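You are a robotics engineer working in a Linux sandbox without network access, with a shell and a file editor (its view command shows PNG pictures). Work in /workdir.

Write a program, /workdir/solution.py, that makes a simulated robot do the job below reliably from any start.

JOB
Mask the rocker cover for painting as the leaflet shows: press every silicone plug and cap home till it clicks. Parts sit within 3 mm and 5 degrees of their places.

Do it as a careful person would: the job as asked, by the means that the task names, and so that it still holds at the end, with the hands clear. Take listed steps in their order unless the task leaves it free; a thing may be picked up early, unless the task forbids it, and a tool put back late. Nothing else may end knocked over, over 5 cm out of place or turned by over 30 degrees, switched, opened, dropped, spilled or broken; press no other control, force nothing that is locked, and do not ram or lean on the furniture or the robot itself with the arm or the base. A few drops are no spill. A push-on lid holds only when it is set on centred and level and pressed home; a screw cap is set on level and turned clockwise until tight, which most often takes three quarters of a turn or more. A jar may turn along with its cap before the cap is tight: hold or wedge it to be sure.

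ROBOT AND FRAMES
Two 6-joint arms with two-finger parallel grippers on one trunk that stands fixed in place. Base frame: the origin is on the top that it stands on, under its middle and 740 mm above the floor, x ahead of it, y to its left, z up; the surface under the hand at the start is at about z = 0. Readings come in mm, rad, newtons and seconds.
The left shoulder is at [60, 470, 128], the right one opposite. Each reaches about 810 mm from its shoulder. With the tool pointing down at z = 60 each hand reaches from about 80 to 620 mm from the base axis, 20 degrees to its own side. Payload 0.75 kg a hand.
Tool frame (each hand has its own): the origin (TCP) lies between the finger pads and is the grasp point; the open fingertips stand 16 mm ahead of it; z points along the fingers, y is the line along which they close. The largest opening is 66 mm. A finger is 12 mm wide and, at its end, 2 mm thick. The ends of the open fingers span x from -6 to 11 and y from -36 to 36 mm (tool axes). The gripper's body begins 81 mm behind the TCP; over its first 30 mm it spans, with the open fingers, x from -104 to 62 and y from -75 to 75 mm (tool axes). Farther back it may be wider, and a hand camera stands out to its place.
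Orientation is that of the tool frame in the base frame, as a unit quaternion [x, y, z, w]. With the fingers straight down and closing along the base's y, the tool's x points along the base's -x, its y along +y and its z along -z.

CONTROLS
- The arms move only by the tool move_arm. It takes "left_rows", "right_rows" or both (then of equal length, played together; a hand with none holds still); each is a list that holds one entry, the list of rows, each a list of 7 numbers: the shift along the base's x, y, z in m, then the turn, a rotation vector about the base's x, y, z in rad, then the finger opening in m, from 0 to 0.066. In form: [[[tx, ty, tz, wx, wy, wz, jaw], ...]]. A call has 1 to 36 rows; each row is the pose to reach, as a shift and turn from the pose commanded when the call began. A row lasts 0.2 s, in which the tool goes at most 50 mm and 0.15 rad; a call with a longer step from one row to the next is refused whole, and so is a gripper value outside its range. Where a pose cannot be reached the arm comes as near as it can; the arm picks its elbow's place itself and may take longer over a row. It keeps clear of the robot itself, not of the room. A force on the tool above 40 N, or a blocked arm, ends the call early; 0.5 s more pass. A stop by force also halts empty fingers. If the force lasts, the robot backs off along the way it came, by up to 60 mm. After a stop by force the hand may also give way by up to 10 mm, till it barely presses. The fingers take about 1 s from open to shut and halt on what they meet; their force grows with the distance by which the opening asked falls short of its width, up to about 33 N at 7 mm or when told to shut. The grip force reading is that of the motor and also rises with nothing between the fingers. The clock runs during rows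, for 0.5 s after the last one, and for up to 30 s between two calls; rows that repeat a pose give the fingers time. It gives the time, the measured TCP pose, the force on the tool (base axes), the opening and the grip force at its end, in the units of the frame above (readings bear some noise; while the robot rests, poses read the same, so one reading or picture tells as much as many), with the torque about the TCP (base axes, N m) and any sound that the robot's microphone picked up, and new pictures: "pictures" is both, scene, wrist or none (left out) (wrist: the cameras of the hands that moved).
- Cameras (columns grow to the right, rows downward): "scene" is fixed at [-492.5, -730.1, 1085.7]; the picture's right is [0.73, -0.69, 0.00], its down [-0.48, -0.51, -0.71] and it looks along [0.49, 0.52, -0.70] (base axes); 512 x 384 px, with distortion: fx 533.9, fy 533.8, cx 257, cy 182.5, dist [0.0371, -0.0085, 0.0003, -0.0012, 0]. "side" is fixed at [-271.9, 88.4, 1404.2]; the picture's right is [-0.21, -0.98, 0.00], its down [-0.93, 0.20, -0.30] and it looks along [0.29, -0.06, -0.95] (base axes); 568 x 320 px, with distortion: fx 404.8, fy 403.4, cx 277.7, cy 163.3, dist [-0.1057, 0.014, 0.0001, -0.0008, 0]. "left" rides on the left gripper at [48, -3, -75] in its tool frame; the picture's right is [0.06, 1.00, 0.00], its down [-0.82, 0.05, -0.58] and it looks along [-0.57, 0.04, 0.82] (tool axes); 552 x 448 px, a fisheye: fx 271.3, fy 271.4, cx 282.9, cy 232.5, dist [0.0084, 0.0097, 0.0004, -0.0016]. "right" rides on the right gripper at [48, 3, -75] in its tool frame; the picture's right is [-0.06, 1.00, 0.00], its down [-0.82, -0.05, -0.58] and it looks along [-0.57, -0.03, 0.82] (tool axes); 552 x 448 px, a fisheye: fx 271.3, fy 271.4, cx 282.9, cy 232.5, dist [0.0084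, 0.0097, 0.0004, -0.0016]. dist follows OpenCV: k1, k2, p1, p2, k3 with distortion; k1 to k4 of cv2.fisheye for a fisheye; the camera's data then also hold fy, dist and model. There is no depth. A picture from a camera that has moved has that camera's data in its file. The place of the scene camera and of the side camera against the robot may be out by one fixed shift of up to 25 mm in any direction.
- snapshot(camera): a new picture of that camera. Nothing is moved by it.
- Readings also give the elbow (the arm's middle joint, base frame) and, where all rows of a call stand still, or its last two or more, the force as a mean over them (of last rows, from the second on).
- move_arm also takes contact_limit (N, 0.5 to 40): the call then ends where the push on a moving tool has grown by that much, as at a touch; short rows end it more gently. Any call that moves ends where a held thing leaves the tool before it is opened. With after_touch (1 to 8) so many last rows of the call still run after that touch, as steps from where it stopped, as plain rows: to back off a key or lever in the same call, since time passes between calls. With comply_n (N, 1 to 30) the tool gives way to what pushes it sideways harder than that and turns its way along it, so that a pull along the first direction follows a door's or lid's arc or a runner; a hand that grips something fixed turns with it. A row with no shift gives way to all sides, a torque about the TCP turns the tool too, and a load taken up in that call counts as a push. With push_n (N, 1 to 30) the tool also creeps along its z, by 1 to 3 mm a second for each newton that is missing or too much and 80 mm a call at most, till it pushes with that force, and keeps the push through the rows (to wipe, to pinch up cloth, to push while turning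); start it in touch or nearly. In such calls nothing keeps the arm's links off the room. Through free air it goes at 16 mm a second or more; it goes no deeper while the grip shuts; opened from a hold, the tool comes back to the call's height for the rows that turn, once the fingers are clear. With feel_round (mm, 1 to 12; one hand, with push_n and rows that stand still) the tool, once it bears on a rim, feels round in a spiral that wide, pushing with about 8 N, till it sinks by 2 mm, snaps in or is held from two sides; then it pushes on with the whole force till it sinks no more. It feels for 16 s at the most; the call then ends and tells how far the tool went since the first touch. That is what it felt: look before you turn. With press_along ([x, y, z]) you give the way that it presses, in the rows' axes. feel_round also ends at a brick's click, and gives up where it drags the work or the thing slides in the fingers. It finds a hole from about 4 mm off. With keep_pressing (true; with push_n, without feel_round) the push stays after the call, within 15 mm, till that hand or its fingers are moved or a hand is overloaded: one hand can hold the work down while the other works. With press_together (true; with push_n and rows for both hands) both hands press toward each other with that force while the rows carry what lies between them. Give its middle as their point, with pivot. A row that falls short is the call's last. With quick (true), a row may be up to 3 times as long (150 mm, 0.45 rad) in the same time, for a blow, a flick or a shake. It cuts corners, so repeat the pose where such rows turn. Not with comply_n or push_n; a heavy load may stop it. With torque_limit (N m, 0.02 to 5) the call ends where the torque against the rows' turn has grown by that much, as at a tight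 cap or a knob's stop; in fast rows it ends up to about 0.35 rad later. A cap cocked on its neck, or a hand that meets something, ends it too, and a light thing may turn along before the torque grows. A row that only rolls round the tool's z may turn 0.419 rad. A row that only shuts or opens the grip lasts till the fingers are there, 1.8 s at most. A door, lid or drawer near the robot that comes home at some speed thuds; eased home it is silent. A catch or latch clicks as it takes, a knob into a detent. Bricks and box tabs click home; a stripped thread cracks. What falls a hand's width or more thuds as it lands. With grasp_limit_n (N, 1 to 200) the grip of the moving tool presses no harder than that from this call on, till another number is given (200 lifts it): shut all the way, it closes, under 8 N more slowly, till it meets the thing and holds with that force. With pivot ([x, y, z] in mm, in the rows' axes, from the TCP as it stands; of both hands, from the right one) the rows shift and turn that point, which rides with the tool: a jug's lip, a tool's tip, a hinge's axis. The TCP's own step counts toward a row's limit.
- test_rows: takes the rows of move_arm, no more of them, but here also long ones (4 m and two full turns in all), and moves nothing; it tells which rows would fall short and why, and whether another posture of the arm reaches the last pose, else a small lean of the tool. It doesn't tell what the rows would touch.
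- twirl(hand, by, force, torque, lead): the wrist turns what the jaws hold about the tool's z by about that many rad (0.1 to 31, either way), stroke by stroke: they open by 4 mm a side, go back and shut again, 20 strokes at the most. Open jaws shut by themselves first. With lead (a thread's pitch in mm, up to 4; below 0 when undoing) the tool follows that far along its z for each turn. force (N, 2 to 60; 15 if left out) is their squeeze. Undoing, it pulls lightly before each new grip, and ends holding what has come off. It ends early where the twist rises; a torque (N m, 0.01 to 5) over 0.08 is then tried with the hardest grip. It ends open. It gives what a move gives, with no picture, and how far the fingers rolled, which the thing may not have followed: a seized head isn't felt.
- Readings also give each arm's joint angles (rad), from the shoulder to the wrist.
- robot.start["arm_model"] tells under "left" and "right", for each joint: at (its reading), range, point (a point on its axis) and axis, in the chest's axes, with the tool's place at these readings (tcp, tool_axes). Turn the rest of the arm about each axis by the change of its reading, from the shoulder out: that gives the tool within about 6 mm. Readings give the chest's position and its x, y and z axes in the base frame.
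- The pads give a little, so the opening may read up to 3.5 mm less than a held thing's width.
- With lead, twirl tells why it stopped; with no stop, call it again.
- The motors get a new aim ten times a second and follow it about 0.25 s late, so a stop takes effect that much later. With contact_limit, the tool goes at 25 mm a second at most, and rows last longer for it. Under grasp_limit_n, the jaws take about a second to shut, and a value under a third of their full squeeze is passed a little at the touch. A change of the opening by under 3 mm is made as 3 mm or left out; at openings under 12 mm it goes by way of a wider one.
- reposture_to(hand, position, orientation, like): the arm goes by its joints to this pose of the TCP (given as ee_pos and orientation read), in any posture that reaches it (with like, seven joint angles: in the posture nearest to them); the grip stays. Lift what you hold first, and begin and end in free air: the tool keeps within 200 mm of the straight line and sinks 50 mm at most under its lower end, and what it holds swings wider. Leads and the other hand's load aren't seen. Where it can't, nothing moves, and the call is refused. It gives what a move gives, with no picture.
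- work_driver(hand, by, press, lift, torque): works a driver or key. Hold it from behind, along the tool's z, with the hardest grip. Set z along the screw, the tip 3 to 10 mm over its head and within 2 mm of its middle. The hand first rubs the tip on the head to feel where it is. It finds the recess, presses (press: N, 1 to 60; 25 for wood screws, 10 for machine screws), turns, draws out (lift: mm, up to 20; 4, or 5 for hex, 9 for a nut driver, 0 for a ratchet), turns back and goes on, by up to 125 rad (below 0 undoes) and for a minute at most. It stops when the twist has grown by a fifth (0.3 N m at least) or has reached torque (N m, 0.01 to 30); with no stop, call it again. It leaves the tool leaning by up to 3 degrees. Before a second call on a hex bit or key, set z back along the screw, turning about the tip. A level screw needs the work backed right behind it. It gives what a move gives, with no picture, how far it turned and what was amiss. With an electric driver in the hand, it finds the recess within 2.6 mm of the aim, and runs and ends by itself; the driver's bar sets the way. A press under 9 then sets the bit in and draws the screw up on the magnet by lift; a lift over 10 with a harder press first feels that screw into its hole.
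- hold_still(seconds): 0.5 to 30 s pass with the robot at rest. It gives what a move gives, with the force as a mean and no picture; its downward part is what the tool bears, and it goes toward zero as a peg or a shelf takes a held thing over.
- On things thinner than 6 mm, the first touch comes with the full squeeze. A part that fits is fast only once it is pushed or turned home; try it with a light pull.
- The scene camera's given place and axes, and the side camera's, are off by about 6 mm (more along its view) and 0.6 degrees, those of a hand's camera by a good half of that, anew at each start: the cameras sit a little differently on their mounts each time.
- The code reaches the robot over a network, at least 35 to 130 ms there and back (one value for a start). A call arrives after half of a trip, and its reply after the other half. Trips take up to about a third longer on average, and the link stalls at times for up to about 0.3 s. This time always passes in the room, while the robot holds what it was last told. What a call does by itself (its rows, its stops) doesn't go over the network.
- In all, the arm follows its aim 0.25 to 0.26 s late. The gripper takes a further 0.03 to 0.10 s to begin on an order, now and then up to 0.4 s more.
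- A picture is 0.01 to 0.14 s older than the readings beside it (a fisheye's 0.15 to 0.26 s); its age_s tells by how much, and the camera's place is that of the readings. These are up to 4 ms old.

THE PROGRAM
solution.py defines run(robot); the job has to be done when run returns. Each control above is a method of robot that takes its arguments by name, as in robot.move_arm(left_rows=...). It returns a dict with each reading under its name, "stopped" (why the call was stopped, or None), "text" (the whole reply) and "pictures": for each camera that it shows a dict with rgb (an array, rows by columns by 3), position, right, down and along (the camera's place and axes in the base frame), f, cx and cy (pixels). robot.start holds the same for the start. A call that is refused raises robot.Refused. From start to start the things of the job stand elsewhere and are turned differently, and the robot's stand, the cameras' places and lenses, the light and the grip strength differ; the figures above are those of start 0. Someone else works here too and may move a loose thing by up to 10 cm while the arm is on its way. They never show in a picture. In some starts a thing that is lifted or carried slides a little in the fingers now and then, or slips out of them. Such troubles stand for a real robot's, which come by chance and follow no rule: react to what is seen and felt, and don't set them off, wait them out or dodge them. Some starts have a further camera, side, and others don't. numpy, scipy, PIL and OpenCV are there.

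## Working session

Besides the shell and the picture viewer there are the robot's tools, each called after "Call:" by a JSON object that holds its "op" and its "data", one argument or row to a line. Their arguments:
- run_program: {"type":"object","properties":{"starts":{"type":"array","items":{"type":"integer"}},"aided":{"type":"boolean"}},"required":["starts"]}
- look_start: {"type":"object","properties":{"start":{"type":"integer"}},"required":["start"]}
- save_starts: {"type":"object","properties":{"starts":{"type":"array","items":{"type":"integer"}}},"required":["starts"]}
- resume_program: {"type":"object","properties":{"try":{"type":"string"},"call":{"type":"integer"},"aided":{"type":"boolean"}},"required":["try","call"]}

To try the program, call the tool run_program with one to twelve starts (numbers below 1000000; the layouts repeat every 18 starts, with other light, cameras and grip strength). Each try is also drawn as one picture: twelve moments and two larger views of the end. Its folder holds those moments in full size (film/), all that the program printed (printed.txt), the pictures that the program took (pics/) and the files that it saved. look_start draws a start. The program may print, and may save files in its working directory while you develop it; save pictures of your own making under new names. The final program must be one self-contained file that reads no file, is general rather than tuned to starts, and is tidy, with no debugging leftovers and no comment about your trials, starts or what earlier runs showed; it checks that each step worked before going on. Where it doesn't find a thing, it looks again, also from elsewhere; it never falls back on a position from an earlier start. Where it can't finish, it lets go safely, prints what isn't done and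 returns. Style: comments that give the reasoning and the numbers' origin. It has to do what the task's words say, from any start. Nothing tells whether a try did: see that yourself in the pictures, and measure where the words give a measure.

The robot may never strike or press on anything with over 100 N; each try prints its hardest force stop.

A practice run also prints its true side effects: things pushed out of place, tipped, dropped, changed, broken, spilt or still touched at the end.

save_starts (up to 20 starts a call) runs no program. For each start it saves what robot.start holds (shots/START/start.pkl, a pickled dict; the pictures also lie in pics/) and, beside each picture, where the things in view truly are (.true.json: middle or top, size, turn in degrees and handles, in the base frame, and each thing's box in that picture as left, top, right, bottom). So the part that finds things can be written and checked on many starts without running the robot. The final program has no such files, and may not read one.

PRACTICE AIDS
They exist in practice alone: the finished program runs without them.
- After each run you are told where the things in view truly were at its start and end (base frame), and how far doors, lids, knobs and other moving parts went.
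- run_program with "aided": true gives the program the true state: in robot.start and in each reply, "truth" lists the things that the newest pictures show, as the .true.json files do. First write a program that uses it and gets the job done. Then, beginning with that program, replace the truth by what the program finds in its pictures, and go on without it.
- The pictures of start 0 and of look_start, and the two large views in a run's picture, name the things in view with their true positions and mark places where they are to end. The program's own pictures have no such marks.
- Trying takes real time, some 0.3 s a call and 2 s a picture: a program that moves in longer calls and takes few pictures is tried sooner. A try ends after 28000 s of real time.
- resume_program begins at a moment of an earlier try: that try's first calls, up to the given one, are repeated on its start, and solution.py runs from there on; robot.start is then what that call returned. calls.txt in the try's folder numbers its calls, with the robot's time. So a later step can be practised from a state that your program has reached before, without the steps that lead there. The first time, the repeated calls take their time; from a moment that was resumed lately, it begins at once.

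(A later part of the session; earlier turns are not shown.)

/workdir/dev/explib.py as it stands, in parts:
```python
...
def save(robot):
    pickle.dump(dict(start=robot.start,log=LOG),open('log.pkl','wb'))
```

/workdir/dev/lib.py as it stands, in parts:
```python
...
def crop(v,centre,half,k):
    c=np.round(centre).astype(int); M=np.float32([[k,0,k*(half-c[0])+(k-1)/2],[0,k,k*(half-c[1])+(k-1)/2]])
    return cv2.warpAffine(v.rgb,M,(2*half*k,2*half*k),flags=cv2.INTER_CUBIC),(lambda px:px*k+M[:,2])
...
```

Call:
{"op": "run_program", "data": {
  "starts": [200,201,202,203]
}}

```text
start 200: the program ran to its end; ended at 1821 s after 892 calls; force stops 1, the hardest at 46 N; side effects: none; picture: runs/050_start200/film.png
truly, at the start (base frame, mm): yellow filler plug middle [347.0, 370.0, 16.0], turned 104.0 degrees; red well plug middle [166.0, 288.0, 28.0], turned -90.0 degrees; red well plug middle [229.0, 358.0, 28.0], turned -90.0 degrees; red well plug middle [174.0, 225.0, 15.0], turned 121.0 degrees; blue thread plug middle [234.0, 289.0, 27.0], turned 121.0 degrees; blue thread plug middle [240.0, 251.0, 18.0], turned 137.0 degrees; blue thread plug middle [260.0, 406.0, 6.0], turned 67.0 degrees; blue thread plug middle [166.0, 357.0, 18.0], turned -128.0 degrees; orange stub cap middle [225.0, -278.0, 21.0], turned 74.0 degrees; orange stub cap middle [97.0, -268.0, 9.0], turned 8.0 degrees; green stud cap middle [324.0, -265.0, 6.0], turned -31.0 degrees; green stud cap middle [273.0, -274.0, 18.0], turned 87.0 degrees; green stud cap middle [245.0, -237.0, 18.0], turned 65.0 degrees; green stud cap middle [185.0, -282.0, 18.0], turned 121.0 degrees; rocker cover middle [220.0, 40.0, 34.0], turned -90.0 degrees; masking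 leaflet middle [466.0, 78.0, 133.0], turned -87.0 degrees
truly, at the end (base frame, mm): yellow filler plug middle [176.0, 160.0, 60.0], turned 25.0 degrees; red well plug middle [220.0, 120.0, 60.0], turned 27.0 degrees; red well plug middle [220.0, -40.0, 60.0], turned -137.0 degrees; red well plug middle [220.0, 40.0, 60.0], turned 46.0 degrees; blue thread plug middle [172.0, -80.0, 59.0], turned 82.0 degrees; blue thread plug middle [172.0, 80.0, 59.0], turned 43.0 degrees; blue thread plug middle [220.0, -92.0, 59.0], turned 117.0 degrees; blue thread plug middle [172.0, 0.0, 59.0], turned 68.0 degrees; orange stub cap middle [268.0, -45.0, 60.0], turned -108.0 degrees; orange stub cap middle [268.0, -90.0, 60.0], turned 28.0 degrees; green stud cap middle [268.0, 5.0, 59.0], turned 128.0 degrees; green stud cap middle [270.0, 162.0, 59.0], turned -112.0 degrees; green stud cap middle [268.0, 85.0, 59.0], turned -46.0 degrees; green stud cap middle [224.0, 174.0, 59.0], turned -66.0 degrees; plug board middle [223.0, 321.0, 10.0], turned -90.0 degrees; cap board middle [219.0, -225.0, 11.0], turned -90.0 degrees

start 201: the program ran to its end; ended at 1668 s after 805 calls; force stops 0; side effects: none; picture: runs/050_start201/film.png
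truly, at the start (base frame, mm): yellow filler plug middle [231.0, 379.0, 16.0], turned -2.0 degrees; red well plug middle [216.0, 238.0, 28.0], turned -90.0 degrees; red well plug middle [279.0, 308.0, 28.0], turned -90.0 degrees; red well plug middle [279.0, 238.0, 28.0], turned -90.0 degrees; blue thread plug middle [361.0, 316.0, 18.0], turned 81.0 degrees; blue thread plug middle [404.0, 220.0, 6.0], turned 13.0 degrees; blue thread plug middle [380.0, 275.0, 15.0], turned -12.0 degrees; blue thread plug middle [350.0, 172.0, 6.0], turned -61.0 degrees; orange stub cap middle [236.0, -262.0, 21.0], turned 171.0 degrees; orange stub cap middle [301.0, -371.0, 9.0], turned 91.0 degrees; green stud cap middle [337.0, -229.0, 18.0], turned 117.0 degrees; green stud cap middle [235.0, -307.0, 18.0], turned 56.0 degrees; green stud cap middle [176.0, -326.0, 18.0], turned 36.0 degrees; green stud cap middle [274.0, -239.0, 18.0], turned 61.0 degrees; rocker cover middle [270.0, -10.0, 34.0], turned -90.0 degrees; masking leaflet middle [507.0, -24.0, 133.0], turned -98.0 degrees
truly, at the end (base frame, mm): yellow filler plug middle [225.0, 110.0, 60.0], turned 177.0 degrees; red well plug middle [269.0, -90.0, 60.0], turned 138.0 degrees; red well plug middle [269.0, 70.0, 60.0], turned 16.0 degrees; red well plug middle [269.0, -10.0, 60.0], turned -40.0 degrees; blue thread plug middle [221.0, 30.0, 59.0], turned 78.0 degrees; blue thread plug middle [269.0, -142.0, 59.0], turned 47.0 degrees; blue thread plug middle [221.0, -50.0, 59.0], turned 85.0 degrees; blue thread plug middle [221.0, -130.0, 59.0], turned 126.0 degrees; orange stub cap middle [317.0, -96.0, 60.0], turned -99.0 degrees; orange stub cap middle [317.0, -141.0, 60.0], turned 93.0 degrees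; green stud cap middle [317.0, -46.0, 59.0], turned -89.0 degrees; green stud cap middle [317.0, 34.0, 59.0], turned -103.0 degrees; green stud cap middle [319.0, 111.0, 59.0], turned -45.0 degrees; green stud cap middle [274.0, 124.0, 59.0], turned -46.0 degrees; plug board middle [273.0, 271.0, 10.0], turned -90.0 degrees; cap board middle [260.0, -273.0, 11.0], turned -95.0 degrees

start 202: the program ran to its end; ended at 1614 s after 770 calls; force stops 0; side effects: none; picture: runs/050_start202/film.png
truly, at the start (base frame, mm): yellow filler plug middle [161.0, 300.0, 16.0], turned -60.0 degrees; red well plug middle [274.0, 176.0, 15.0], turned 137.0 degrees; red well plug middle [279.0, 308.0, 28.0], turned -90.0 degrees; red well plug middle [359.0, 235.0, 28.0], turned -25.0 degrees; blue thread plug middle [192.0, 382.0, 6.0], turned -102.0 degrees; blue thread plug middle [336.0, 288.0, 27.0], turned -90.0 degrees; blue thread plug middle [244.0, 407.0, 6.0], turned -94.0 degrees; blue thread plug middle [318.0, 335.0, 18.0], turned 76.0 degrees; orange stub cap middle [351.0, -296.0, 21.0], turned 140.0 degrees; orange stub cap middle [224.0, -350.0, 9.0], turned -82.0 degrees; green stud cap middle [274.0, -247.0, 24.0], turned -90.0 degrees; green stud cap middle [258.0, -329.0, 18.0], turned 118.0 degrees; green stud cap middle [338.0, -259.0, 18.0], turned 173.0 degrees; green stud cap middle [193.0, -290.0, 18.0], turned 88.0 degrees; masking leaflet middle [524.0, -72.0, 133.0], turned -77.0 degrees; rocker cover middle [270.0, -10.0, 34.0], turned -90.0 degrees
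truly, at the end (base frame, mm): yellow filler plug middle [226.0, 110.0, 60.0], turned 55.0 degrees; red well plug middle [269.0, -90.0, 60.0], turned 140.0 degrees; red well plug middle [270.0, 70.0, 60.0], turned 16.0 degrees; red well plug middle [270.0, -10.0, 60.0], turned 28.0 degrees; blue thread plug middle [222.0, -50.0, 59.0], turned -30.0 degrees; blue thread plug middle [222.0, 30.0, 59.0], turned -148.0 degrees; blue thread plug middle [221.0, -130.0, 59.0], turned 62.0 degrees; blue thread plug middle [269.0, -142.0, 59.0], turned 105.0 degrees; orange stub cap middle [317.0, -140.0, 60.0], turned -36.0 degrees; orange stub cap middle [317.0, -95.0, 60.0], turned 0.0 degrees; green stud cap middle [274.0, 124.0, 59.0], turned 33.0 degrees; green stud cap middle [320.0, 112.0, 59.0], turned -149.0 degrees; green stud cap middle [318.0, 35.0, 59.0], turned -55.0 degrees; green stud cap middle [318.0, -45.0, 59.0], turned -52.0 degrees; plug board middle [272.0, 272.0, 10.0], turned -89.0 degrees; cap board middle [269.0, -276.0, 11.0], turned -90.0 degrees

start 203: the program ran to its end; ended at 1572 s after 761 calls; force stops 0; side effects: none; picture: runs/050_start203/film.png
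truly, at the start (base frame, mm): yellow filler plug middle [216.0, 308.0, 28.0], turned -90.0 degrees; red well plug middle [193.0, 249.0, 28.0], turned -56.0 degrees; red well plug middle [279.0, 308.0, 28.0], turned -90.0 degrees; red well plug middle [306.0, 376.0, 12.0], turned 0.0 degrees; blue thread plug middle [399.0, 315.0, 6.0], turned 175.0 degrees; blue thread plug middle [259.0, 175.0, 6.0], turned -64.0 degrees; blue thread plug middle [204.0, 363.0, 6.0], turned 60.0 degrees; blue thread plug middle [283.0, 236.0, 27.0], turned -45.0 degrees; orange stub cap middle [185.0, -238.0, 21.0], turned 119.0 degrees; orange stub cap middle [250.0, -321.0, 21.0], turned 85.0 degrees; green stud cap middle [241.0, -231.0, 18.0], turned 67.0 degrees; green stud cap middle [358.0, -303.0, 6.0], turned -93.0 degrees; green stud cap middle [278.0, -259.0, 18.0], turned -98.0 degrees; green stud cap middle [309.0, -275.0, 18.0], turned 92.0 degrees; rocker cover middle [270.0, -10.0, 34.0], turned -90.0 degrees; masking leaflet middle [499.0, -11.0, 133.0], turned -97.0 degrees
truly, at the end (base frame, mm): yellow filler plug middle [226.0, 112.0, 60.0], turned -79.0 degrees; red well plug middle [270.0, 72.0, 60.0], turned -101.0 degrees; red well plug middle [271.0, -8.0, 60.0], turned -41.0 degrees; red well plug middle [271.0, -88.0, 60.0], turned -152.0 degrees; blue thread plug middle [223.0, -128.0, 59.0], turned 18.0 degrees; blue thread plug middle [271.0, -140.0, 59.0], turned -83.0 degrees; blue thread plug middle [223.0, -48.0, 59.0], turned -138.0 degrees; blue thread plug middle [223.0, 32.0, 59.0], turned -12.0 degrees; orange stub cap middle [319.0, -93.0, 60.0], turned -107.0 degrees; orange stub cap middle [319.0, -138.0, 60.0], turned 100.0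 degrees; green stud cap middle [319.0, 37.0, 59.0], turned -49.0 degrees; green stud cap middle [319.0, -43.0, 59.0], turned 41.0 degrees; green stud cap middle [274.0, 126.0, 59.0], turned -25.0 degrees; green stud cap middle [320.0, 114.0, 59.0], turned -101.0 degrees; plug board middle [273.0, 271.0, 10.0], turned -90.0 degrees; cap board middle [262.0, -273.0, 11.0], turned -99.0 degrees
```

```bash
cd /workdir; for s in 200 201 202 203; do echo == $s; cat runs/050_start$s/printed.txt | cut -c1-250; done; head -5 runs/050_start200/calls.txt | cut -c1-300; grep -n -i -E "stop|force" runs/050_start200/calls.txt | cut -c1-300 | head; ls runs/050_start200/film runs/050_start200/pics | head -30
cat > dev/fin.py <<'E'
import sys,glob
from PIL import Image
rows=[]
for r in sys.argv[1:]:
    im=Image.open(f'/workdir/runs/{r}/film.png').convert('RGB'); w,h=im.size
    a=im.crop((0,0,320,200)); b=im.crop((960,400,1280,600))
    fs=sorted(glob.glob(f'/workdir/runs/{r}/film/*'))
    rows.append([Image.open(f).convert('RGB').resize((480,360)) for f in (fs[0],fs[-1])])
n=len(rows); out=Image.new('RGB',(480*n,720))
for i,r in enumerate(rows):
    for j,im in enumerate(r): out.paste(im,(480*i,360*j))
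out.save('/workdir/v/a.png')
E
python dev/fin.py 050_start200 050_start201 050_start202 050_start203
```

```text
== 200
== 201
== 202
== 203
1 4.0 s move_arm
2 6.2 s move_arm
3 9.9 s move_arm
4 12.8 s move_arm
5 16.8 s move_arm
runs/050_start200/film:
00_0s.png
01_53s.png
02_109s.png
03_186s.png
04_300s.png
05_462s.png
06_632s.png
07_827s.png
08_1020s.png
09_1258s.png
10_1550s.png
11_1821s.png

runs/050_start200/pics:
000_left.json
000_left.png
000_right.json
000_right.png
000_scene.json
000_scene.png
000_side.json
000_side.png
001_right.json
001_right.png
002_left.json
002_left.png
004_left.json
004_left.png
005_left.json
```

View /workdir/v/a.png

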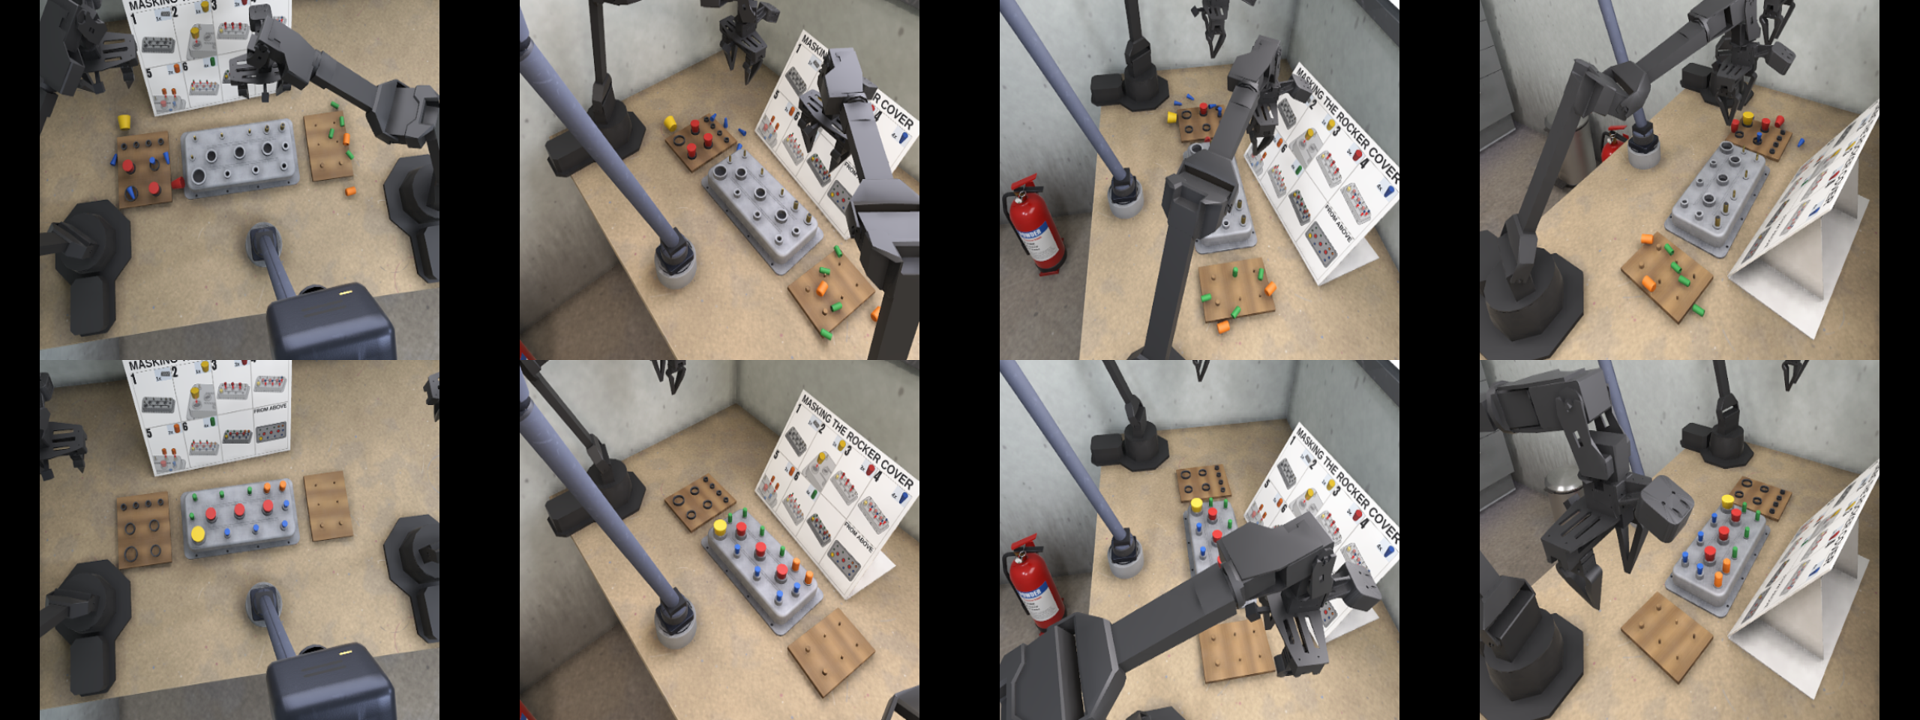

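Call:
{"op": "run_program", "data": {
  "starts": [204,205,206,207]
}}

```text
start 204: the program ran to its end; ended at 2094 s after 956 calls; force stops 0; side effects: none; picture: runs/051_start204/film.png
truly, at the start (base frame, mm): yellow filler plug middle [216.0, 358.0, 28.0], turned -90.0 degrees; red well plug middle [216.0, 288.0, 28.0], turned -90.0 degrees; red well plug middle [302.0, 346.0, 28.0], turned -50.0 degrees; red well plug middle [255.0, 229.0, 14.0], turned -59.0 degrees; blue thread plug middle [198.0, 425.0, 6.0], turned -85.0 degrees; blue thread plug middle [271.0, 412.0, 15.0], turned 86.0 degrees; blue thread plug middle [359.0, 345.0, 18.0], turned 88.0 degrees; blue thread plug middle [369.0, 267.0, 15.0], turned -17.0 degrees; orange stub cap middle [298.0, -194.0, 21.0], turned -108.0 degrees; orange stub cap middle [219.0, -221.0, 21.0], turned 172.0 degrees; green stud cap middle [368.0, -258.0, 6.0], turned 10.0 degrees; green stud cap middle [361.0, -287.0, 12.0], turned -25.0 degrees; green stud cap middle [345.0, -182.0, 18.0], turned -92.0 degrees; green stud cap middle [259.0, -170.0, 18.0], turned -160.0 degrees; rocker cover middle [270.0, 40.0, 34.0], turned -90.0 degrees; masking leaflet middle [513.0, 61.0, 133.0], turned -88.0 degrees
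truly, at the end (base frame, mm): yellow filler plug middle [232.0, 147.0, 60.0], turned 69.0 degrees; red well plug middle [279.0, 109.0, 60.0], turned -133.0 degrees; red well plug middle [283.0, 30.0, 60.0], turned 3.0 degrees; red well plug middle [288.0, -50.0, 60.0], turned -107.0 degrees; blue thread plug middle [291.0, -102.0, 59.0], turned -108.0 degrees; blue thread plug middle [233.0, 67.0, 59.0], turned 38.0 degrees; blue thread plug middle [238.0, -13.0, 59.0], turned 77.0 degrees; blue thread plug middle [242.0, -93.0, 59.0], turned -36.0 degrees; orange stub cap middle [336.0, -52.0, 60.0], turned -61.0 degrees; orange stub cap middle [339.0, -97.0, 60.0], turned -143.0 degrees; green stud cap middle [329.0, 77.0, 59.0], turned -153.0 degrees; green stud cap middle [279.0, 164.0, 59.0], turned -70.0 degrees; green stud cap middle [333.0, -3.0, 59.0], turned -16.0 degrees; green stud cap middle [326.0, 154.0, 59.0], turned -142.0 degrees; plug board middle [273.0, 321.0, 10.0], turned -90.0 degrees; cap board middle [269.0, -225.0, 11.0], turned -90.0 degrees
Trying again: the blue thread plug and its place are not to be seen together.

start 205: the program ran to its end; ended at 1829 s after 866 calls; force stops 0; side effects: none; picture: runs/051_start205/film.png
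truly, at the start (base frame, mm): yellow filler plug middle [162.0, 376.0, 16.0], turned -83.0 degrees; red well plug middle [386.0, 259.0, 12.0], turned 84.0 degrees; red well plug middle [279.0, 358.0, 28.0], turned -90.0 degrees; red well plug middle [269.0, 228.0, 14.0], turned 121.0 degrees; blue thread plug middle [336.0, 222.0, 6.0], turned 118.0 degrees; blue thread plug middle [240.0, 401.0, 14.0], turned 70.0 degrees; blue thread plug middle [291.0, 321.0, 18.0], turned 27.0 degrees; blue thread plug middle [181.0, 214.0, 6.0], turned 69.0 degrees; orange stub cap middle [288.0, -144.0, 13.0], turned 94.0 degrees; orange stub cap middle [232.0, -176.0, 21.0], turned -95.0 degrees; green stud cap middle [264.0, -281.0, 18.0], turned 12.0 degrees; green stud cap middle [233.0, -218.0, 18.0], turned -124.0 degrees; green stud cap middle [184.0, -274.0, 18.0], turned 90.0 degrees; green stud cap middle [363.0, -313.0, 6.0], turned 115.0 degrees; rocker cover middle [270.0, 40.0, 34.0], turned -90.0 degrees; masking leaflet middle [530.0, -24.0, 133.0], turned -88.0 degrees
truly, at the end (base frame, mm): yellow filler plug middle [225.0, 161.0, 60.0], turned -4.0 degrees; red well plug middle [269.0, 41.0, 60.0], turned 13.0 degrees; red well plug middle [269.0, -39.0, 60.0], turned -72.0 degrees; red well plug middle [269.0, 121.0, 60.0], turned 38.0 degrees; blue thread plug middle [221.0, 1.0, 59.0], turned -165.0 degrees; blue thread plug middle [221.0, 81.0, 59.0], turned 37.0 degrees; blue thread plug middle [221.0, -79.0, 59.0], turned 41.0 degrees; blue thread plug middle [269.0, -91.0, 59.0], turned 102.0 degrees; orange stub cap middle [317.0, -90.0, 60.0], turned -137.0 degrees; orange stub cap middle [317.0, -45.0, 60.0], turned -38.0 degrees; green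 stud cap middle [273.0, 175.0, 59.0], turned -114.0 degrees; green stud cap middle [319.0, 162.0, 59.0], turned -61.0 degrees; green stud cap middle [317.0, 5.0, 59.0], turned -86.0 degrees; green stud cap middle [317.0, 85.0, 59.0], turned 150.0 degrees; plug board middle [272.0, 320.0, 10.0], turned -89.0 degrees; cap board middle [269.0, -225.0, 11.0], turned -90.0 degrees

start 206: the program ran to its end; ended at 1548 s after 766 calls; force stops 0; side effects: none; picture: runs/051_start206/film.png
truly, at the start (base frame, mm): yellow filler plug middle [157.0, 306.0, 28.0], turned -84.0 degrees; red well plug middle [162.0, 211.0, 28.0], turned 119.0 degrees; red well plug middle [219.0, 313.0, 28.0], turned -84.0 degrees; red well plug middle [226.0, 268.0, 28.0], turned 77.0 degrees; blue thread plug middle [258.0, 204.0, 18.0], turned -55.0 degrees; blue thread plug middle [302.0, 311.0, 18.0], turned -30.0 degrees; blue thread plug middle [273.0, 355.0, 18.0], turned 110.0 degrees; blue thread plug middle [342.0, 294.0, 6.0], turned -155.0 degrees; orange stub cap middle [170.0, -203.0, 14.0], turned 98.0 degrees; orange stub cap middle [214.0, -239.0, 21.0], turned -15.0 degrees; green stud cap middle [221.0, -359.0, 6.0], turned -111.0 degrees; green stud cap middle [137.0, -353.0, 6.0], turned -137.0 degrees; green stud cap middle [260.0, -365.0, 6.0], turned 101.0 degrees; green stud cap middle [268.0, -217.0, 18.0], turned -170.0 degrees; masking leaflet middle [487.0, -88.0, 133.0], turned -79.0 degrees; rocker cover middle [220.0, -10.0, 34.0], turned -90.0 degrees
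truly, at the end (base frame, mm): yellow filler plug middle [176.0, 112.0, 60.0], turned -39.0 degrees; red well plug middle [220.0, -8.0, 60.0], turned -158.0 degrees; red well plug middle [220.0, 72.0, 60.0], turned -55.0 degrees; red well plug middle [220.0, -88.0, 60.0], turned -103.0 degrees; blue thread plug middle [172.0, 32.0, 59.0], turned 10.0 degrees; blue thread plug middle [172.0, -128.0, 59.0], turned 87.0 degrees; blue thread plug middle [172.0, -48.0, 59.0], turned 36.0 degrees; blue thread plug middle [220.0, -140.0, 59.0], turned 86.0 degrees; orange stub cap middle [268.0, -93.0, 60.0], turned -74.0 degrees; orange stub cap middle [268.0, -138.0, 60.0], turned -34.0 degrees; green stud cap middle [268.0, -43.0, 59.0], turned 128.0 degrees; green stud cap middle [270.0, 114.0, 59.0], turned -152.0 degrees; green stud cap middle [268.0, 37.0, 59.0], turned 55.0 degrees; green stud cap middle [224.0, 126.0, 59.0], turned -47.0 degrees; plug board middle [217.0, 276.0, 10.0], turned -84.0 degrees; cap board middle [219.0, -275.0, 11.0], turned -90.0 degrees

start 207: the program ran to its end; ended at 1511 s after 734 calls; force stops 0; side effects: none; picture: runs/051_start207/film.png
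truly, at the start (base frame, mm): yellow filler plug middle [150.0, 340.0, 16.0], turned -83.0 degrees; red well plug middle [209.0, 206.0, 28.0], turned 85.0 degrees; red well plug middle [255.0, 268.0, 28.0], turned 163.0 degrees; red well plug middle [268.0, 208.0, 28.0], turned 151.0 degrees; blue thread plug middle [359.0, 299.0, 18.0], turned -76.0 degrees; blue thread plug middle [350.0, 207.0, 18.0], turned 38.0 degrees; blue thread plug middle [301.0, 259.0, 18.0], turned 24.0 degrees; blue thread plug middle [354.0, 255.0, 18.0], turned 137.0 degrees; orange stub cap middle [210.0, -221.0, 21.0], turned -137.0 degrees; orange stub cap middle [350.0, -323.0, 21.0], turned 150.0 degrees; green stud cap middle [221.0, -282.0, 18.0], turned 134.0 degrees; green stud cap middle [304.0, -279.0, 18.0], turned 153.0 degrees; green stud cap middle [281.0, -348.0, 6.0], turned -86.0 degrees; green stud cap middle [338.0, -189.0, 6.0], turned -91.0 degrees; rocker cover middle [270.0, -10.0, 34.0], turned -90.0 degrees; masking leaflet middle [527.0, -52.0, 133.0], turned -104.0 degrees
truly, at the end (base frame, mm): yellow filler plug middle [226.0, 111.0, 60.0], turned 6.0 degrees; red well plug middle [270.0, -9.0, 60.0], turned 61.0 degrees; red well plug middle [270.0, 71.0, 60.0], turned 149.0 degrees; red well plug middle [270.0, -89.0, 60.0], turned 168.0 degrees; blue thread plug middle [222.0, -129.0, 59.0], turned 87.0 degrees; blue thread plug middle [222.0, 31.0, 59.0], turned 48.0 degrees; blue thread plug middle [270.0, -141.0, 59.0], turned 94.0 degrees; blue thread plug middle [222.0, -49.0, 59.0], turned 61.0 degrees; orange stub cap middle [318.0, -94.0, 60.0], turned -35.0 degrees; orange stub cap middle [318.0, -139.0, 60.0], turned -149.0 degrees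; green stud cap middle [320.0, 113.0, 59.0], turned -104.0 degrees; green stud cap middle [318.0, -44.0, 59.0], turned -96.0 degrees; green stud cap middle [318.0, 36.0, 59.0], turned 131.0 degrees; green stud cap middle [274.0, 125.0, 59.0], turned -9.0 degrees; plug board middle [274.0, 270.0, 10.0], turned -90.0 degrees; cap board middle [269.0, -275.0, 11.0], turned -90.0 degrees
```

```bash
cd /workdir; grep -n -E "INJECTED|together|cover" runs/048_start125/notes.txt | cut -c1-200; n=$(grep -n "together" runs/048_start125/notes.txt | head -1 | cut -d: -f1); sed -n "$((n-32)),$((n+12))p" runs/048_start125/notes.txt | cut -c1-200; grep -l "together" runs/04[0-9]*/notes.txt; grep -h "cover follows" runs/04[0-9]*/notes.txt | head -30
```

```text
10:    INJECTED DROP
65:    INJECTED DROP
120:    INJECTED DROP
203:Trying again: the blue thread plug and its place are not to be seen together.
204:    cover [ 13. -11.   0.] 0.05 [18.79 65.  ]
235:    INJECTED cover [68.56 13.89  0.  ] -0.06264697306174417
237:Trying again: the blue thread plug and its place are not to be seen together.
238:    cover [ 13.56 -12.11   0.  ] 0.05 [14.52 75.  ]
356:    INJECTED DROP
  boards -1/6 30/59 7/14
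    tamp [ 2.83 -3.8 ] [  -1.91 -130.34   58.73] [-0.12  0.18  0.98]
      miss [0.0, 1.1, 0.3] 0.3
      miss [1.2, 0.3, 0.2] 0.6
      miss [-1.2, 0.1, -0.2] 0.5
      miss [0.1, -0.5, 0.0] 0.5
      F 0 [-0.5, 0.0, 0.8] [-1.2, -0.6, 5.0] 0.0  
      F [3.0, 2.8, -3.8, 0.7, -0.0] [1.0, -1.1, 0.4] [-1.4, 4.6, 13.3] 0.0  
      F [3.0, 2.8, -3.8, 3.5, -4.1] [10.9, -8.7, 0.5] [0.2, 3.3, 6.6] 0.0  
      F [7.0, 2.8, -3.8, -8.0, 3.3] [-15.8, 3.9, -2.9] [3.7, 1.6, 10.0] 0.0  
      F [10.0, 2.8, -3.8, 8.0, -8.0] [12.5, -13.1, -0.9] [-8.6, 5.0, 13.7] 0.0  SNAP
    TAMP CLICK blue thread plug [   0. -132.] 1.0 [ 0.48 -1.39 -0.68]
    left 1.0
  costs [[3.5, 3.3, 3.3], [5.5, 5.3, 5.3], [6.6, 6.4, 6.4]]
PICK blu t700 v88 cost 3.3 [92.7, 368.9, 14.8] az-1.00 -> (-48, -40) l l lean -40 sup 0.53 d [-0.2, -0.3, -0.3] str 0
  boards 10/25 0/0 1/2
      miss [0.7, -0.4, 0.2] 0.3
      miss [0.1, -0.2, 0.4] 0.3
    jaw 12.1 23.55
    lay left 0.3 0.69 [180.81 402.02   5.77] [0.31 0.94 0.14]
  boards 7/27 -16/44 8/39
  costs [[5.5, 5.3, 5.3], [6.6, 6.4, 6.4], [1.7, 1.0, 0.7]]
PICK blu t756 v92 cost 0.7 [181.3, 402.5, 5.8] az0.14 -> (-48, 40) l - lean -30 sup 0.71 d [1.0, -0.5, -0.7] str 0
  boards 6/13 0/0 0/0
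      miss [1.0, -0.3, -0.8] 0.4
      miss [-0.4, -0.4, -0.5] 0.7
      miss [2.0, 0.9, 0.3] 0.4
      miss [1.1, 0.8, 0.8] 0.2
      miss [-0.0, -0.1, 1.5] 0.3
    jaw 13.1 23.55
    over left 0.0 2.55 [ 52.87 208.  ] 1.48
  held v93 [(21, 146), (18, 150)] sup [0.69 0.69] tip [1.2, -0.5, 67.0] tilt [1.4, -1.4] chg [-0.3, -1.2, -0.3] [0.1, -0.0]
Trying again: the blue thread plug and its place are not to be seen together.
    cover [ 13. -11.   0.] 0.05 [18.79 65.  ]
    over left 0.0 1.91 [ 52.87 208.  ] 1.38
  held v98 [(112, 140), (172, 253)] sup [0.72 0.47] tip [0.7, 0.3, 68.6] tilt [0.2, -0.0] chg [0.8, 0.7, -2.0] [0.1, -0.1]
      miss [0.8, -1.6, 0.2] 0.2
      miss [-0.5, 0.2, 0.5] 0.6
  held v100 [(64, 103), (157, 242)] sup [0.53 0.62] tip [0.0, 0.3, 14.0] tilt [-0.7, 0.6] chg [-0.4, 0.5, 0.5] [-0.4, 0.2]
      F -1 [-0.3, -0.3, 1.2] [0.2, -0.7, 0.5] 13.8  
      F 0 [0.1, -0.2, 1.4] [-0.2, 0.1, 6.8] 13.8  
      F [6.0, 0.0, 0.0, -0.1, 0.4] [-0.6, -0.3, 0.7] [0.9, -1.9, 16.7] 13.8  
      F [10.0, 0.0, 0.0, 0.8, 0.9] [-0.5, 0.3, 0.4] [-1.6, -3.3, 20.3] 13.8  SNAP
    CLICK blue thread plug [-48.  40.]
    left 1.0
runs/043_start112/notes.txt
runs/043_start118/notes.txt
runs/043_start124/notes.txt
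runs/045_start119/notes.txt
runs/048_start113/notes.txt
runs/048_start116/notes.txt
runs/048_start125/notes.txt
runs/049_start143/notes.txt
runs/049_start146/notes.txt
runs/049_start151/notes.txt
runs/049_start157/notes.txt
    cover follows [-1.64 -3.2   0.  ] -0.01
    cover follows [ 4.36 -0.72  0.  ] -0.01
    cover follows [2.   1.62 0.  ] -0.01
    cover follows [-1.01 -1.22  0.  ] -0.01
    cover follows [0.81 3.67 0.  ] -0.0
    cover follows [-1.5   7.64  0.  ] -0.0
    cover follows [-1.02  4.07  0.  ] -0.01
    cover follows [ 3.1 -1.8  0. ] -0.0
    cover follows [1.82 2.98 0.  ] -0.0
    cover follows [-1.39  2.32  0.  ] 0.0
    cover follows [ 0.33 -0.49  0.  ] -0.0
    cover follows [2.13 2.58 0.  ] -0.0
    cover follows [ 0.47 -0.8   0.  ] -0.0
    cover follows [ 3.05 -1.51  0.  ] 0.01
    cover follows [-0.87  4.34  0.  ] 0.0
    cover follows [ 0.18 -0.23  0.  ] -0.0
    cover follows [0.19 3.71 0.  ] 0.01
    cover follows [-0.88  0.44  0.  ] 0.01
    cover follows [1.84 2.84 0.  ] 0.0
    cover follows [ 0.47 -0.16  0.  ] 0.0
    cover follows [-0.44  3.43  0.  ] 0.0
    cover follows [ 2.13 -0.92  0.  ] 0.01
    cover follows [-1.21 -1.63  0.  ] -0.0
    cover follows [ 1.48 -0.35  0.  ] -0.01
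```

View /workdir/runs/051_start204/film.png

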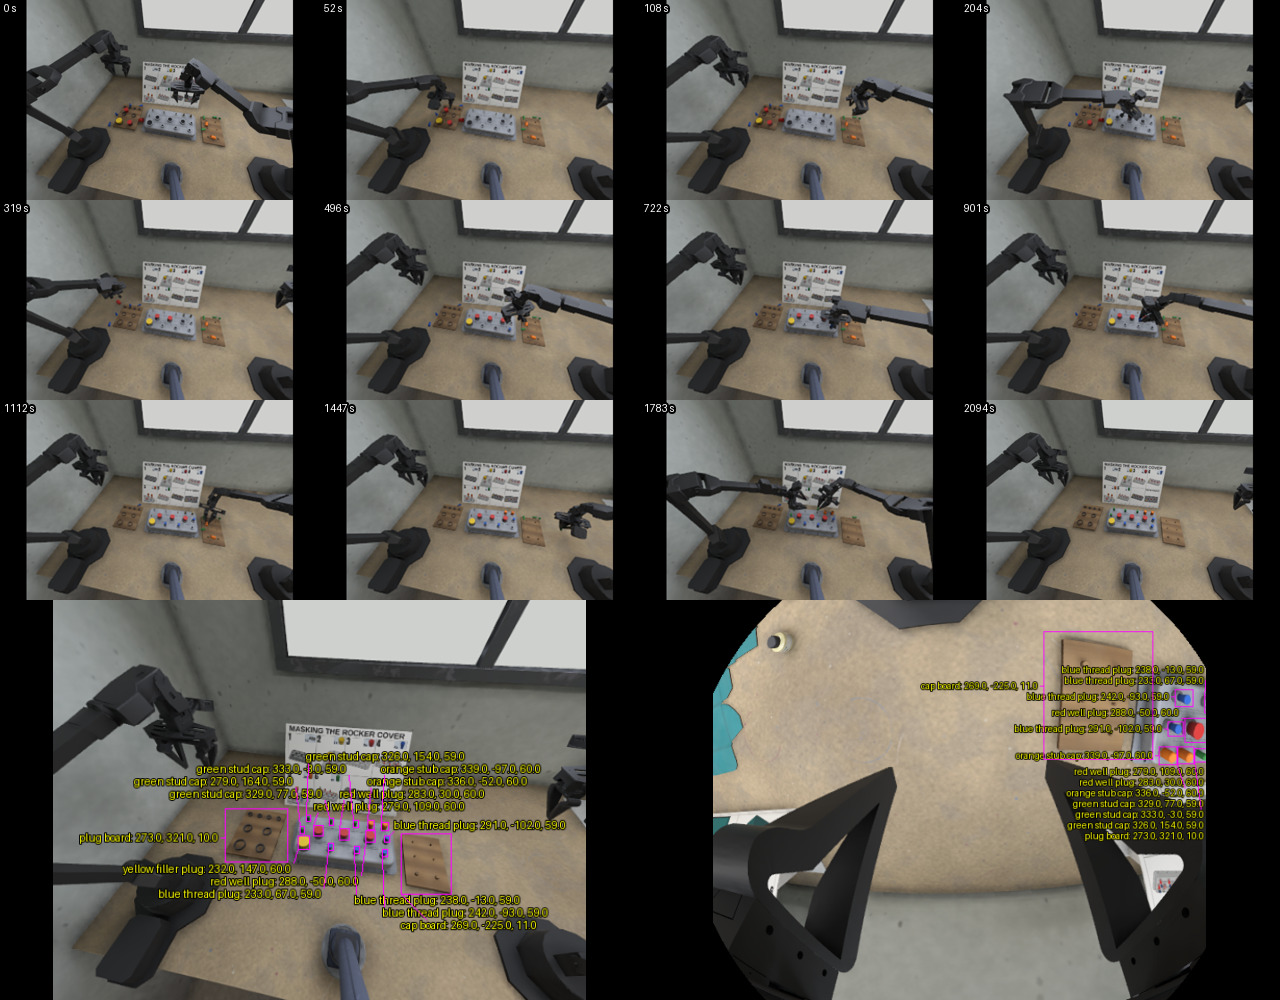

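```bash
cd /workdir; cat > dev/t9.py <<'E'
import glob,re,sys,ast,numpy as np
rows=[];gr=[]
for f in sorted(glob.glob('/workdir/runs/%s*/notes.txt'%sys.argv[1])):
    cur=None; g=[]
    for l in open(f):
        l=l.strip()
        if l.startswith('tamp'): cur=[l]; g=[]
        elif l.startswith('F ['):
            a=[ast.literal_eval(x) for x in re.findall(r'\[[^\]]*\]',l)[:3]]
            (cur if cur is not None else g).append(a)
        elif l.startswith('TAMP') and cur is not None:
            ex=[np.hypot(a[1][0]-a[0][1],a[1][1]-a[0][2]) for a in cur[1:]]
            print(f.split('/')[3],l[:22].ljust(22),'up %.1f'%(np.hypot(*cur[1][0][1:3]) if len(cur)>1 else -1),'n',len(ex),np.round(ex,1).tolist(),'z',[a[1][2] for a in cur[1:]][-3:]); cur=None
        elif l.startswith(('CLICK','NOCLICK')):
            if g: gr.append((l.split()[1],l.startswith('CLICK'),max(np.hypot(*a[1][:2]) for a in g)))
            g=[]
for k in ('yellow','red','blue','orange','green'):
    e=np.array([x[2] for x in gr if x[0]==k]); print(k,len(e),np.mean([x[1] for x in gr if x[0]==k]).round(2),np.percentile(e,[50,75,90,97,100]).round(1))
E
python dev/t9.py 04
```

```text
044_start112 TAMP CLICK blue thread up 0.9 n 5 [0.7, 0.5, 0.6, 0.7, 0.9] z [-0.1, -0.7, -0.6]
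044_start124 TAMP CLICK blue thread up 1.0 n 4 [1.0, 0.4, 0.8, 1.6] z [1.0, 0.5, 0.6]
044_start124 TAMP CLICK orange stub up 0.5 n 2 [0.4, 0.4] z [1.5, 0.7]
045_start115 TAMP CLICK blue thread up 0.5 n 5 [1.7, 1.6, 1.6, 1.1, 0.9] z [-0.2, -0.2, -0.4]
045_start115 TAMP CLICK blue thread up 0.3 n 5 [1.7, 0.5, 0.4, 0.7, 0.4] z [0.7, 0.6, -0.3]
045_start115 TAMP CLICK blue thread up 0.2 n 5 [0.6, 0.6, 2.8, 0.9, 0.7] z [0.6, 0.5, 0.5]
045_start116 TAMP CLICK blue thread up 0.8 n 6 [0.4, 0.1, 0.5, 1.7, 1.1, 1.0] z [0.7, 0.1, 0.5]
045_start119 TAMP CLICK blue thread up 0.6 n 4 [1.0, 1.4, 1.4, 1.4] z [1.3, 0.6, 0.6]
045_start119 TAMP CLICK blue thread up 0.1 n 5 [0.5, 1.2, 0.2, 1.0, 0.6] z [1.7, 1.0, 0.3]
046_start121 TAMP CLICK blue thread up 4.8 n 4 [2.5, 1.1, 2.1, 1.7] z [0.5, -0.3, -0.6]
046_start122 TAMP CLICK blue thread up 1.5 n 8 [1.9, 0.5, 1.7, 1.8, 0.4, 2.0, 1.6, 2.3] z [-0.4, -0.4, -0.4]
046_start122 TAMP CLICK blue thread up 3.9 n 5 [3.6, 1.6, 2.4, 2.2, 0.3] z [-0.3, -0.6, 0.2]
046_start122 TAMP CLICK orange stub up 0.3 n 1 [1.0] z [0.2]
046_start123 TAMP CLICK blue thread up 0.3 n 6 [1.2, 0.8, 0.5, 0.5, 1.4, 1.6] z [-0.9, -0.2, -0.7]
046_start123 TAMP CLICK orange stub up 0.3 n 3 [0.7, 0.2, 0.5] z [0.3, 0.1, -0.8]
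047_start127 TAMP CLICK blue thread up 0.6 n 4 [0.4, 0.2, 1.4, 0.5] z [-0.2, -0.3, -0.2]
047_start140 TAMP CLICK blue thread up 0.3 n 6 [2.1, 1.3, 2.8, 2.6, 1.8, 2.5] z [0.2, 0.5, 0.6]
048_start116 TAMP CLICK blue thread up 0.4 n 5 [1.6, 0.1, 1.5, 0.8, 0.8] z [-0.7, -0.8, -0.1]
048_start116 TAMP NOCLICK blue thre up 5.5 n 3 [5.1, 11.3, 26.7] z [-1.6, -0.1, -7.6]
048_start116 TAMP CLICK blue thread up 0.2 n 11 [1.5, 0.4, 0.6, 1.1, 0.4, 1.1, 0.1, 2.0, 2.0, 4.3, 1.0] z [-0.4, -0.1, -0.0]
048_start116 TAMP CLICK blue thread up 4.6 n 4 [4.1, 2.2, 3.9, 0.9] z [0.1, -0.5, -0.1]
048_start116 TAMP CLICK blue thread up 5.2 n 5 [3.0, 0.5, 2.7, 1.7, 0.6] z [-0.9, -1.1, -0.9]
048_start125 TAMP CLICK red well pl up 0.4 n 6 [0.5, 0.4, 0.3, 0.4, 0.4, 0.3] z [0.6, 0.6, 0.3]
048_start125 TAMP CLICK blue thread up 4.7 n 4 [3.2, 9.5, 20.1, 13.4] z [0.5, -2.9, -0.9]
048_start125 TAMP CLICK blue thread up 0.4 n 5 [1.2, 0.5, 0.3, 0.5, 1.2] z [0.6, 0.6, -0.1]
048_start125 TAMP CLICK blue thread up 0.3 n 6 [0.3, 0.3, 0.0, 0.0, 0.5, 0.8] z [1.3, 1.2, -0.2]
049_start143 TAMP CLICK blue thread up 5.8 n 4 [2.9, 0.9, 1.7, 1.2] z [-0.2, -0.2, -0.4]
049_start146 TAMP CLICK blue thread up 1.1 n 6 [0.8, 1.4, 0.3, 0.3, 0.7, 0.5] z [-0.8, -1.1, -1.2]
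049_start157 TAMP CLICK red well pl up 1.3 n 6 [1.3, 1.4, 2.0, 1.2, 0.4, 1.0] z [0.3, 0.6, -0.0]
yellow 25 1.0 [0.7 0.9 1.1 1.3 1.3]
red 73 1.0 [0.8 1.1 1.3 1.6 2.5]
blue 98 0.77 [1.  1.6 2.6 4.6 9.3]
orange 45 0.93 [0.6 0.8 1.3 2.  2.4]
green 85 1.0 [0.5 0.7 1.1 1.8 2.7]
```

```bash
cd /workdir; cp -r src src_v7; cp final.py final_v7.py; python - <<'E'
import glob,re,ast,numpy as np
for f in sorted(glob.glob('/workdir/runs/04[3-9]*/notes.txt')):
    g=[]
    for l in open(f):
        l=l.strip()
        if l.startswith('F '): g.append(l)
        elif l.startswith(('TAMP','held','tamp')): g=[]
        elif l.startswith(('CLICK','NOCLICK')):
            e=[np.hypot(*ast.literal_eval(re.findall(r'\[[^\]]*\]',x)[1])[:2]) for x in g if x.startswith('F [')]
            if e and max(e)>3.2: print(f,l); print('\n'.join('   '+x for x in g))
            g=[]
E
n=$(grep -n "TAMP NOCLICK" runs/048_start116/notes.txt | head -1 | cut -d: -f1); sed -n "$((n-10)),$((n+5))p" runs/048_start116/notes.txt | cut -c1-200
```

```text
/workdir/runs/045_start115/notes.txt NOCLICK blue thread plug [-48.  40.]
   F -1 [-0.1, -0.3, 0.8] [-0.6, 2.5, -0.9] 13.6
   F 0 [-0.1, -0.3, 0.8] [1.1, -2.3, 4.2] 13.6
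   F [6.0, 0.0, 0.0, 0.1, 0.5] [-0.1, -0.4, 0.8] [1.5, -4.1, 15.0] 13.6
   F [10.0, 0.0, 0.0, 0.2, 1.0] [1.4, 1.8, -0.7] [-3.0, -0.6, 17.0] 13.6
   F [13.0, 0.0, 0.0, -1.9, -1.7] [5.9, 5.8, -11.4] [-1.0, 1.9, 0.4] 0.0 stopped in row 4 (left hand): the held thing left the tool; the commanded pose is now the measured one
/workdir/runs/045_start115/notes.txt NOCLICK blue thread plug [-48. -40.]
   F -1 [-0.3, 0.1, 2.1] [1.6, -3.9, -1.8] 13.6
   F 0 [-0.4, -0.2, 1.1] [0.1, -1.0, 5.7] 13.6
   F [6.0, 0.0, 0.0, 0.5, 0.3] [0.1, -0.5, 1.1] [-2.5, 0.8, 12.9] 13.6
   F [10.0, 0.0, 0.0, 0.4, 1.0] [5.7, 7.3, -10.6] [0.9, -2.5, -0.2] 0.0 stopped in row 4 (left hand): the held thing left the tool; the commanded pose is now the measured one
/workdir/runs/045_start116/notes.txt NOCLICK blue thread plug [ -48. -120.]
   F -1 [-0.1, -1.2, 5.2] [-0.7, 0.4, -1.2] 13.8
   F 0 [-0.5, -1.7, 4.8] [1.0, -5.1, 6.0] 13.8
   F [6.0, 0.0, 0.0, 0.8, 2.6] [-0.1, -1.8, 2.0] [-0.4, -9.4, 14.7] 13.8
   F [10.0, 0.0, 0.0, 1.0, 5.3] [7.5, 3.3, -3.3] [-3.2, 4.3, 0.8] 0.0 stopped in row 4 (left hand): the held thing left the tool; the commanded pose is now the measured one
/workdir/runs/045_start119/notes.txt NOCLICK blue thread plug [-48. -40.]
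   F -1 [0.2, -0.3, 2.5] [-3.6, 8.0, -3.8] 13.7
   F 0 [0.6, -1.5, 1.3] [1.8, -3.5, 11.0] 13.7
   F [6.0, 0.0, 0.0, -0.9, 2.2] [0.0, -0.5, 0.6] [4.2, -10.7, 17.4] 13.7
   F [10.0, 0.0, 0.0, -0.9, 3.0] [0.7, 0.1, 1.4] [0.7, -5.4, 19.2] 13.7
   F [13.0, 0.0, 0.0, -1.9, 2.7] [-0.6, 3.6, -6.2] [0.8, -4.5, 17.2] 12.5
/workdir/runs/048_start116/notes.txt NOCLICK blue thread plug [ -48. -120.]
   F -1 [0.2, -0.4, 2.9] [3.3, -5.5, 0.7] 13.8
   F 0 [-0.5, -0.6, 2.6] [-1.4, 0.9, 5.0] 13.8
   F [6.0, 0.0, 0.0, 0.8, 0.9] [-0.5, -0.6, 2.0] [1.0, -4.1, 14.9] 13.8
   F [10.0, 0.0, 0.0, 1.5, 1.7] [4.0, 1.5, -0.2] [3.1, -9.9, 20.7] 13.4
   F [13.0, 0.0, 0.0, -4.6, -0.5] [2.0, 3.3, -5.1] [8.5, -2.5, 24.0] 12.5
/workdir/runs/049_start143/notes.txt NOCLICK blue thread plug [-48. -40.]
   F -1 [0.1, -0.6, 2.9] [-0.8, 0.1, -0.9] 13.6
   F 0 [-0.1, -1.1, 2.1] [3.8, -4.6, 9.7] 13.6
   F [6.0, 0.0, 0.0, 0.1, 1.7] [0.7, 0.7, 1.1] [-0.3, -0.9, 15.7] 13.6
   F [10.0, 0.0, 0.0, -0.9, 0.6] [0.5, 1.1, 0.9] [1.8, -1.2, 19.7] 13.6
   F [13.0, 0.0, 0.0, -1.7, -1.0] [-1.6, 1.2, -0.8] [4.3, -0.6, 23.6] 13.6
   F [16.0, 0.0, 0.0, 0.8, -2.8] [-1.9, 1.1, -1.3] [-1.4, 4.4, 25.3] 13.9
   F [19.0, 0.0, 0.0, 3.6, -4.4] [1.3, 3.2, -5.4] [-7.8, 10.0, 28.0] 13.3
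  boards 14/32 5/13 4/8
    tamp [-3.06 -4.47] [-47.54  40.61  59.13] [0.14 0.22 0.96]
      miss [2.0, -0.5, -3.5] 0.3
      miss [-0.6, 0.0, 2.8] 0.4
      miss [-0.4, -0.5, 2.3] 0.4
      miss [-0.3, 0.5, -0.2] 0.1
      F 0 [-0.8, 0.7, 1.2] [1.8, -3.7, 4.2] 0.0  
      F [3.0, -3.1, -4.5, 1.3, -1.0] [-1.2, 0.2, -1.6] [-3.2, 11.3, 3.8] 0.0  
      F [3.0, -3.1, -4.5, -1.6, -7.9] [-12.5, -10.7, -0.1] [-1.7, 8.8, 1.7] 0.0  
      F [7.0, -3.1, -4.5, 8.0, 1.4] [22.2, 4.0, -7.6] [-0.2, -1.4, 3.0] 0.0  
    TAMP NOCLICK blue thread plug [-48.  40.] 1.0 [ 0.58 -3.18  0.36]
    left 0.0
  boards 9/27 10/41 11/18
    tamp [-0.01 -0.17] [-47.82  40.09  60.27] [0. 0. 1.]
      miss [-0.1, -2.0, -2.3] 0.4
      miss [0.7, -1.4, -2.3] 0.3
```

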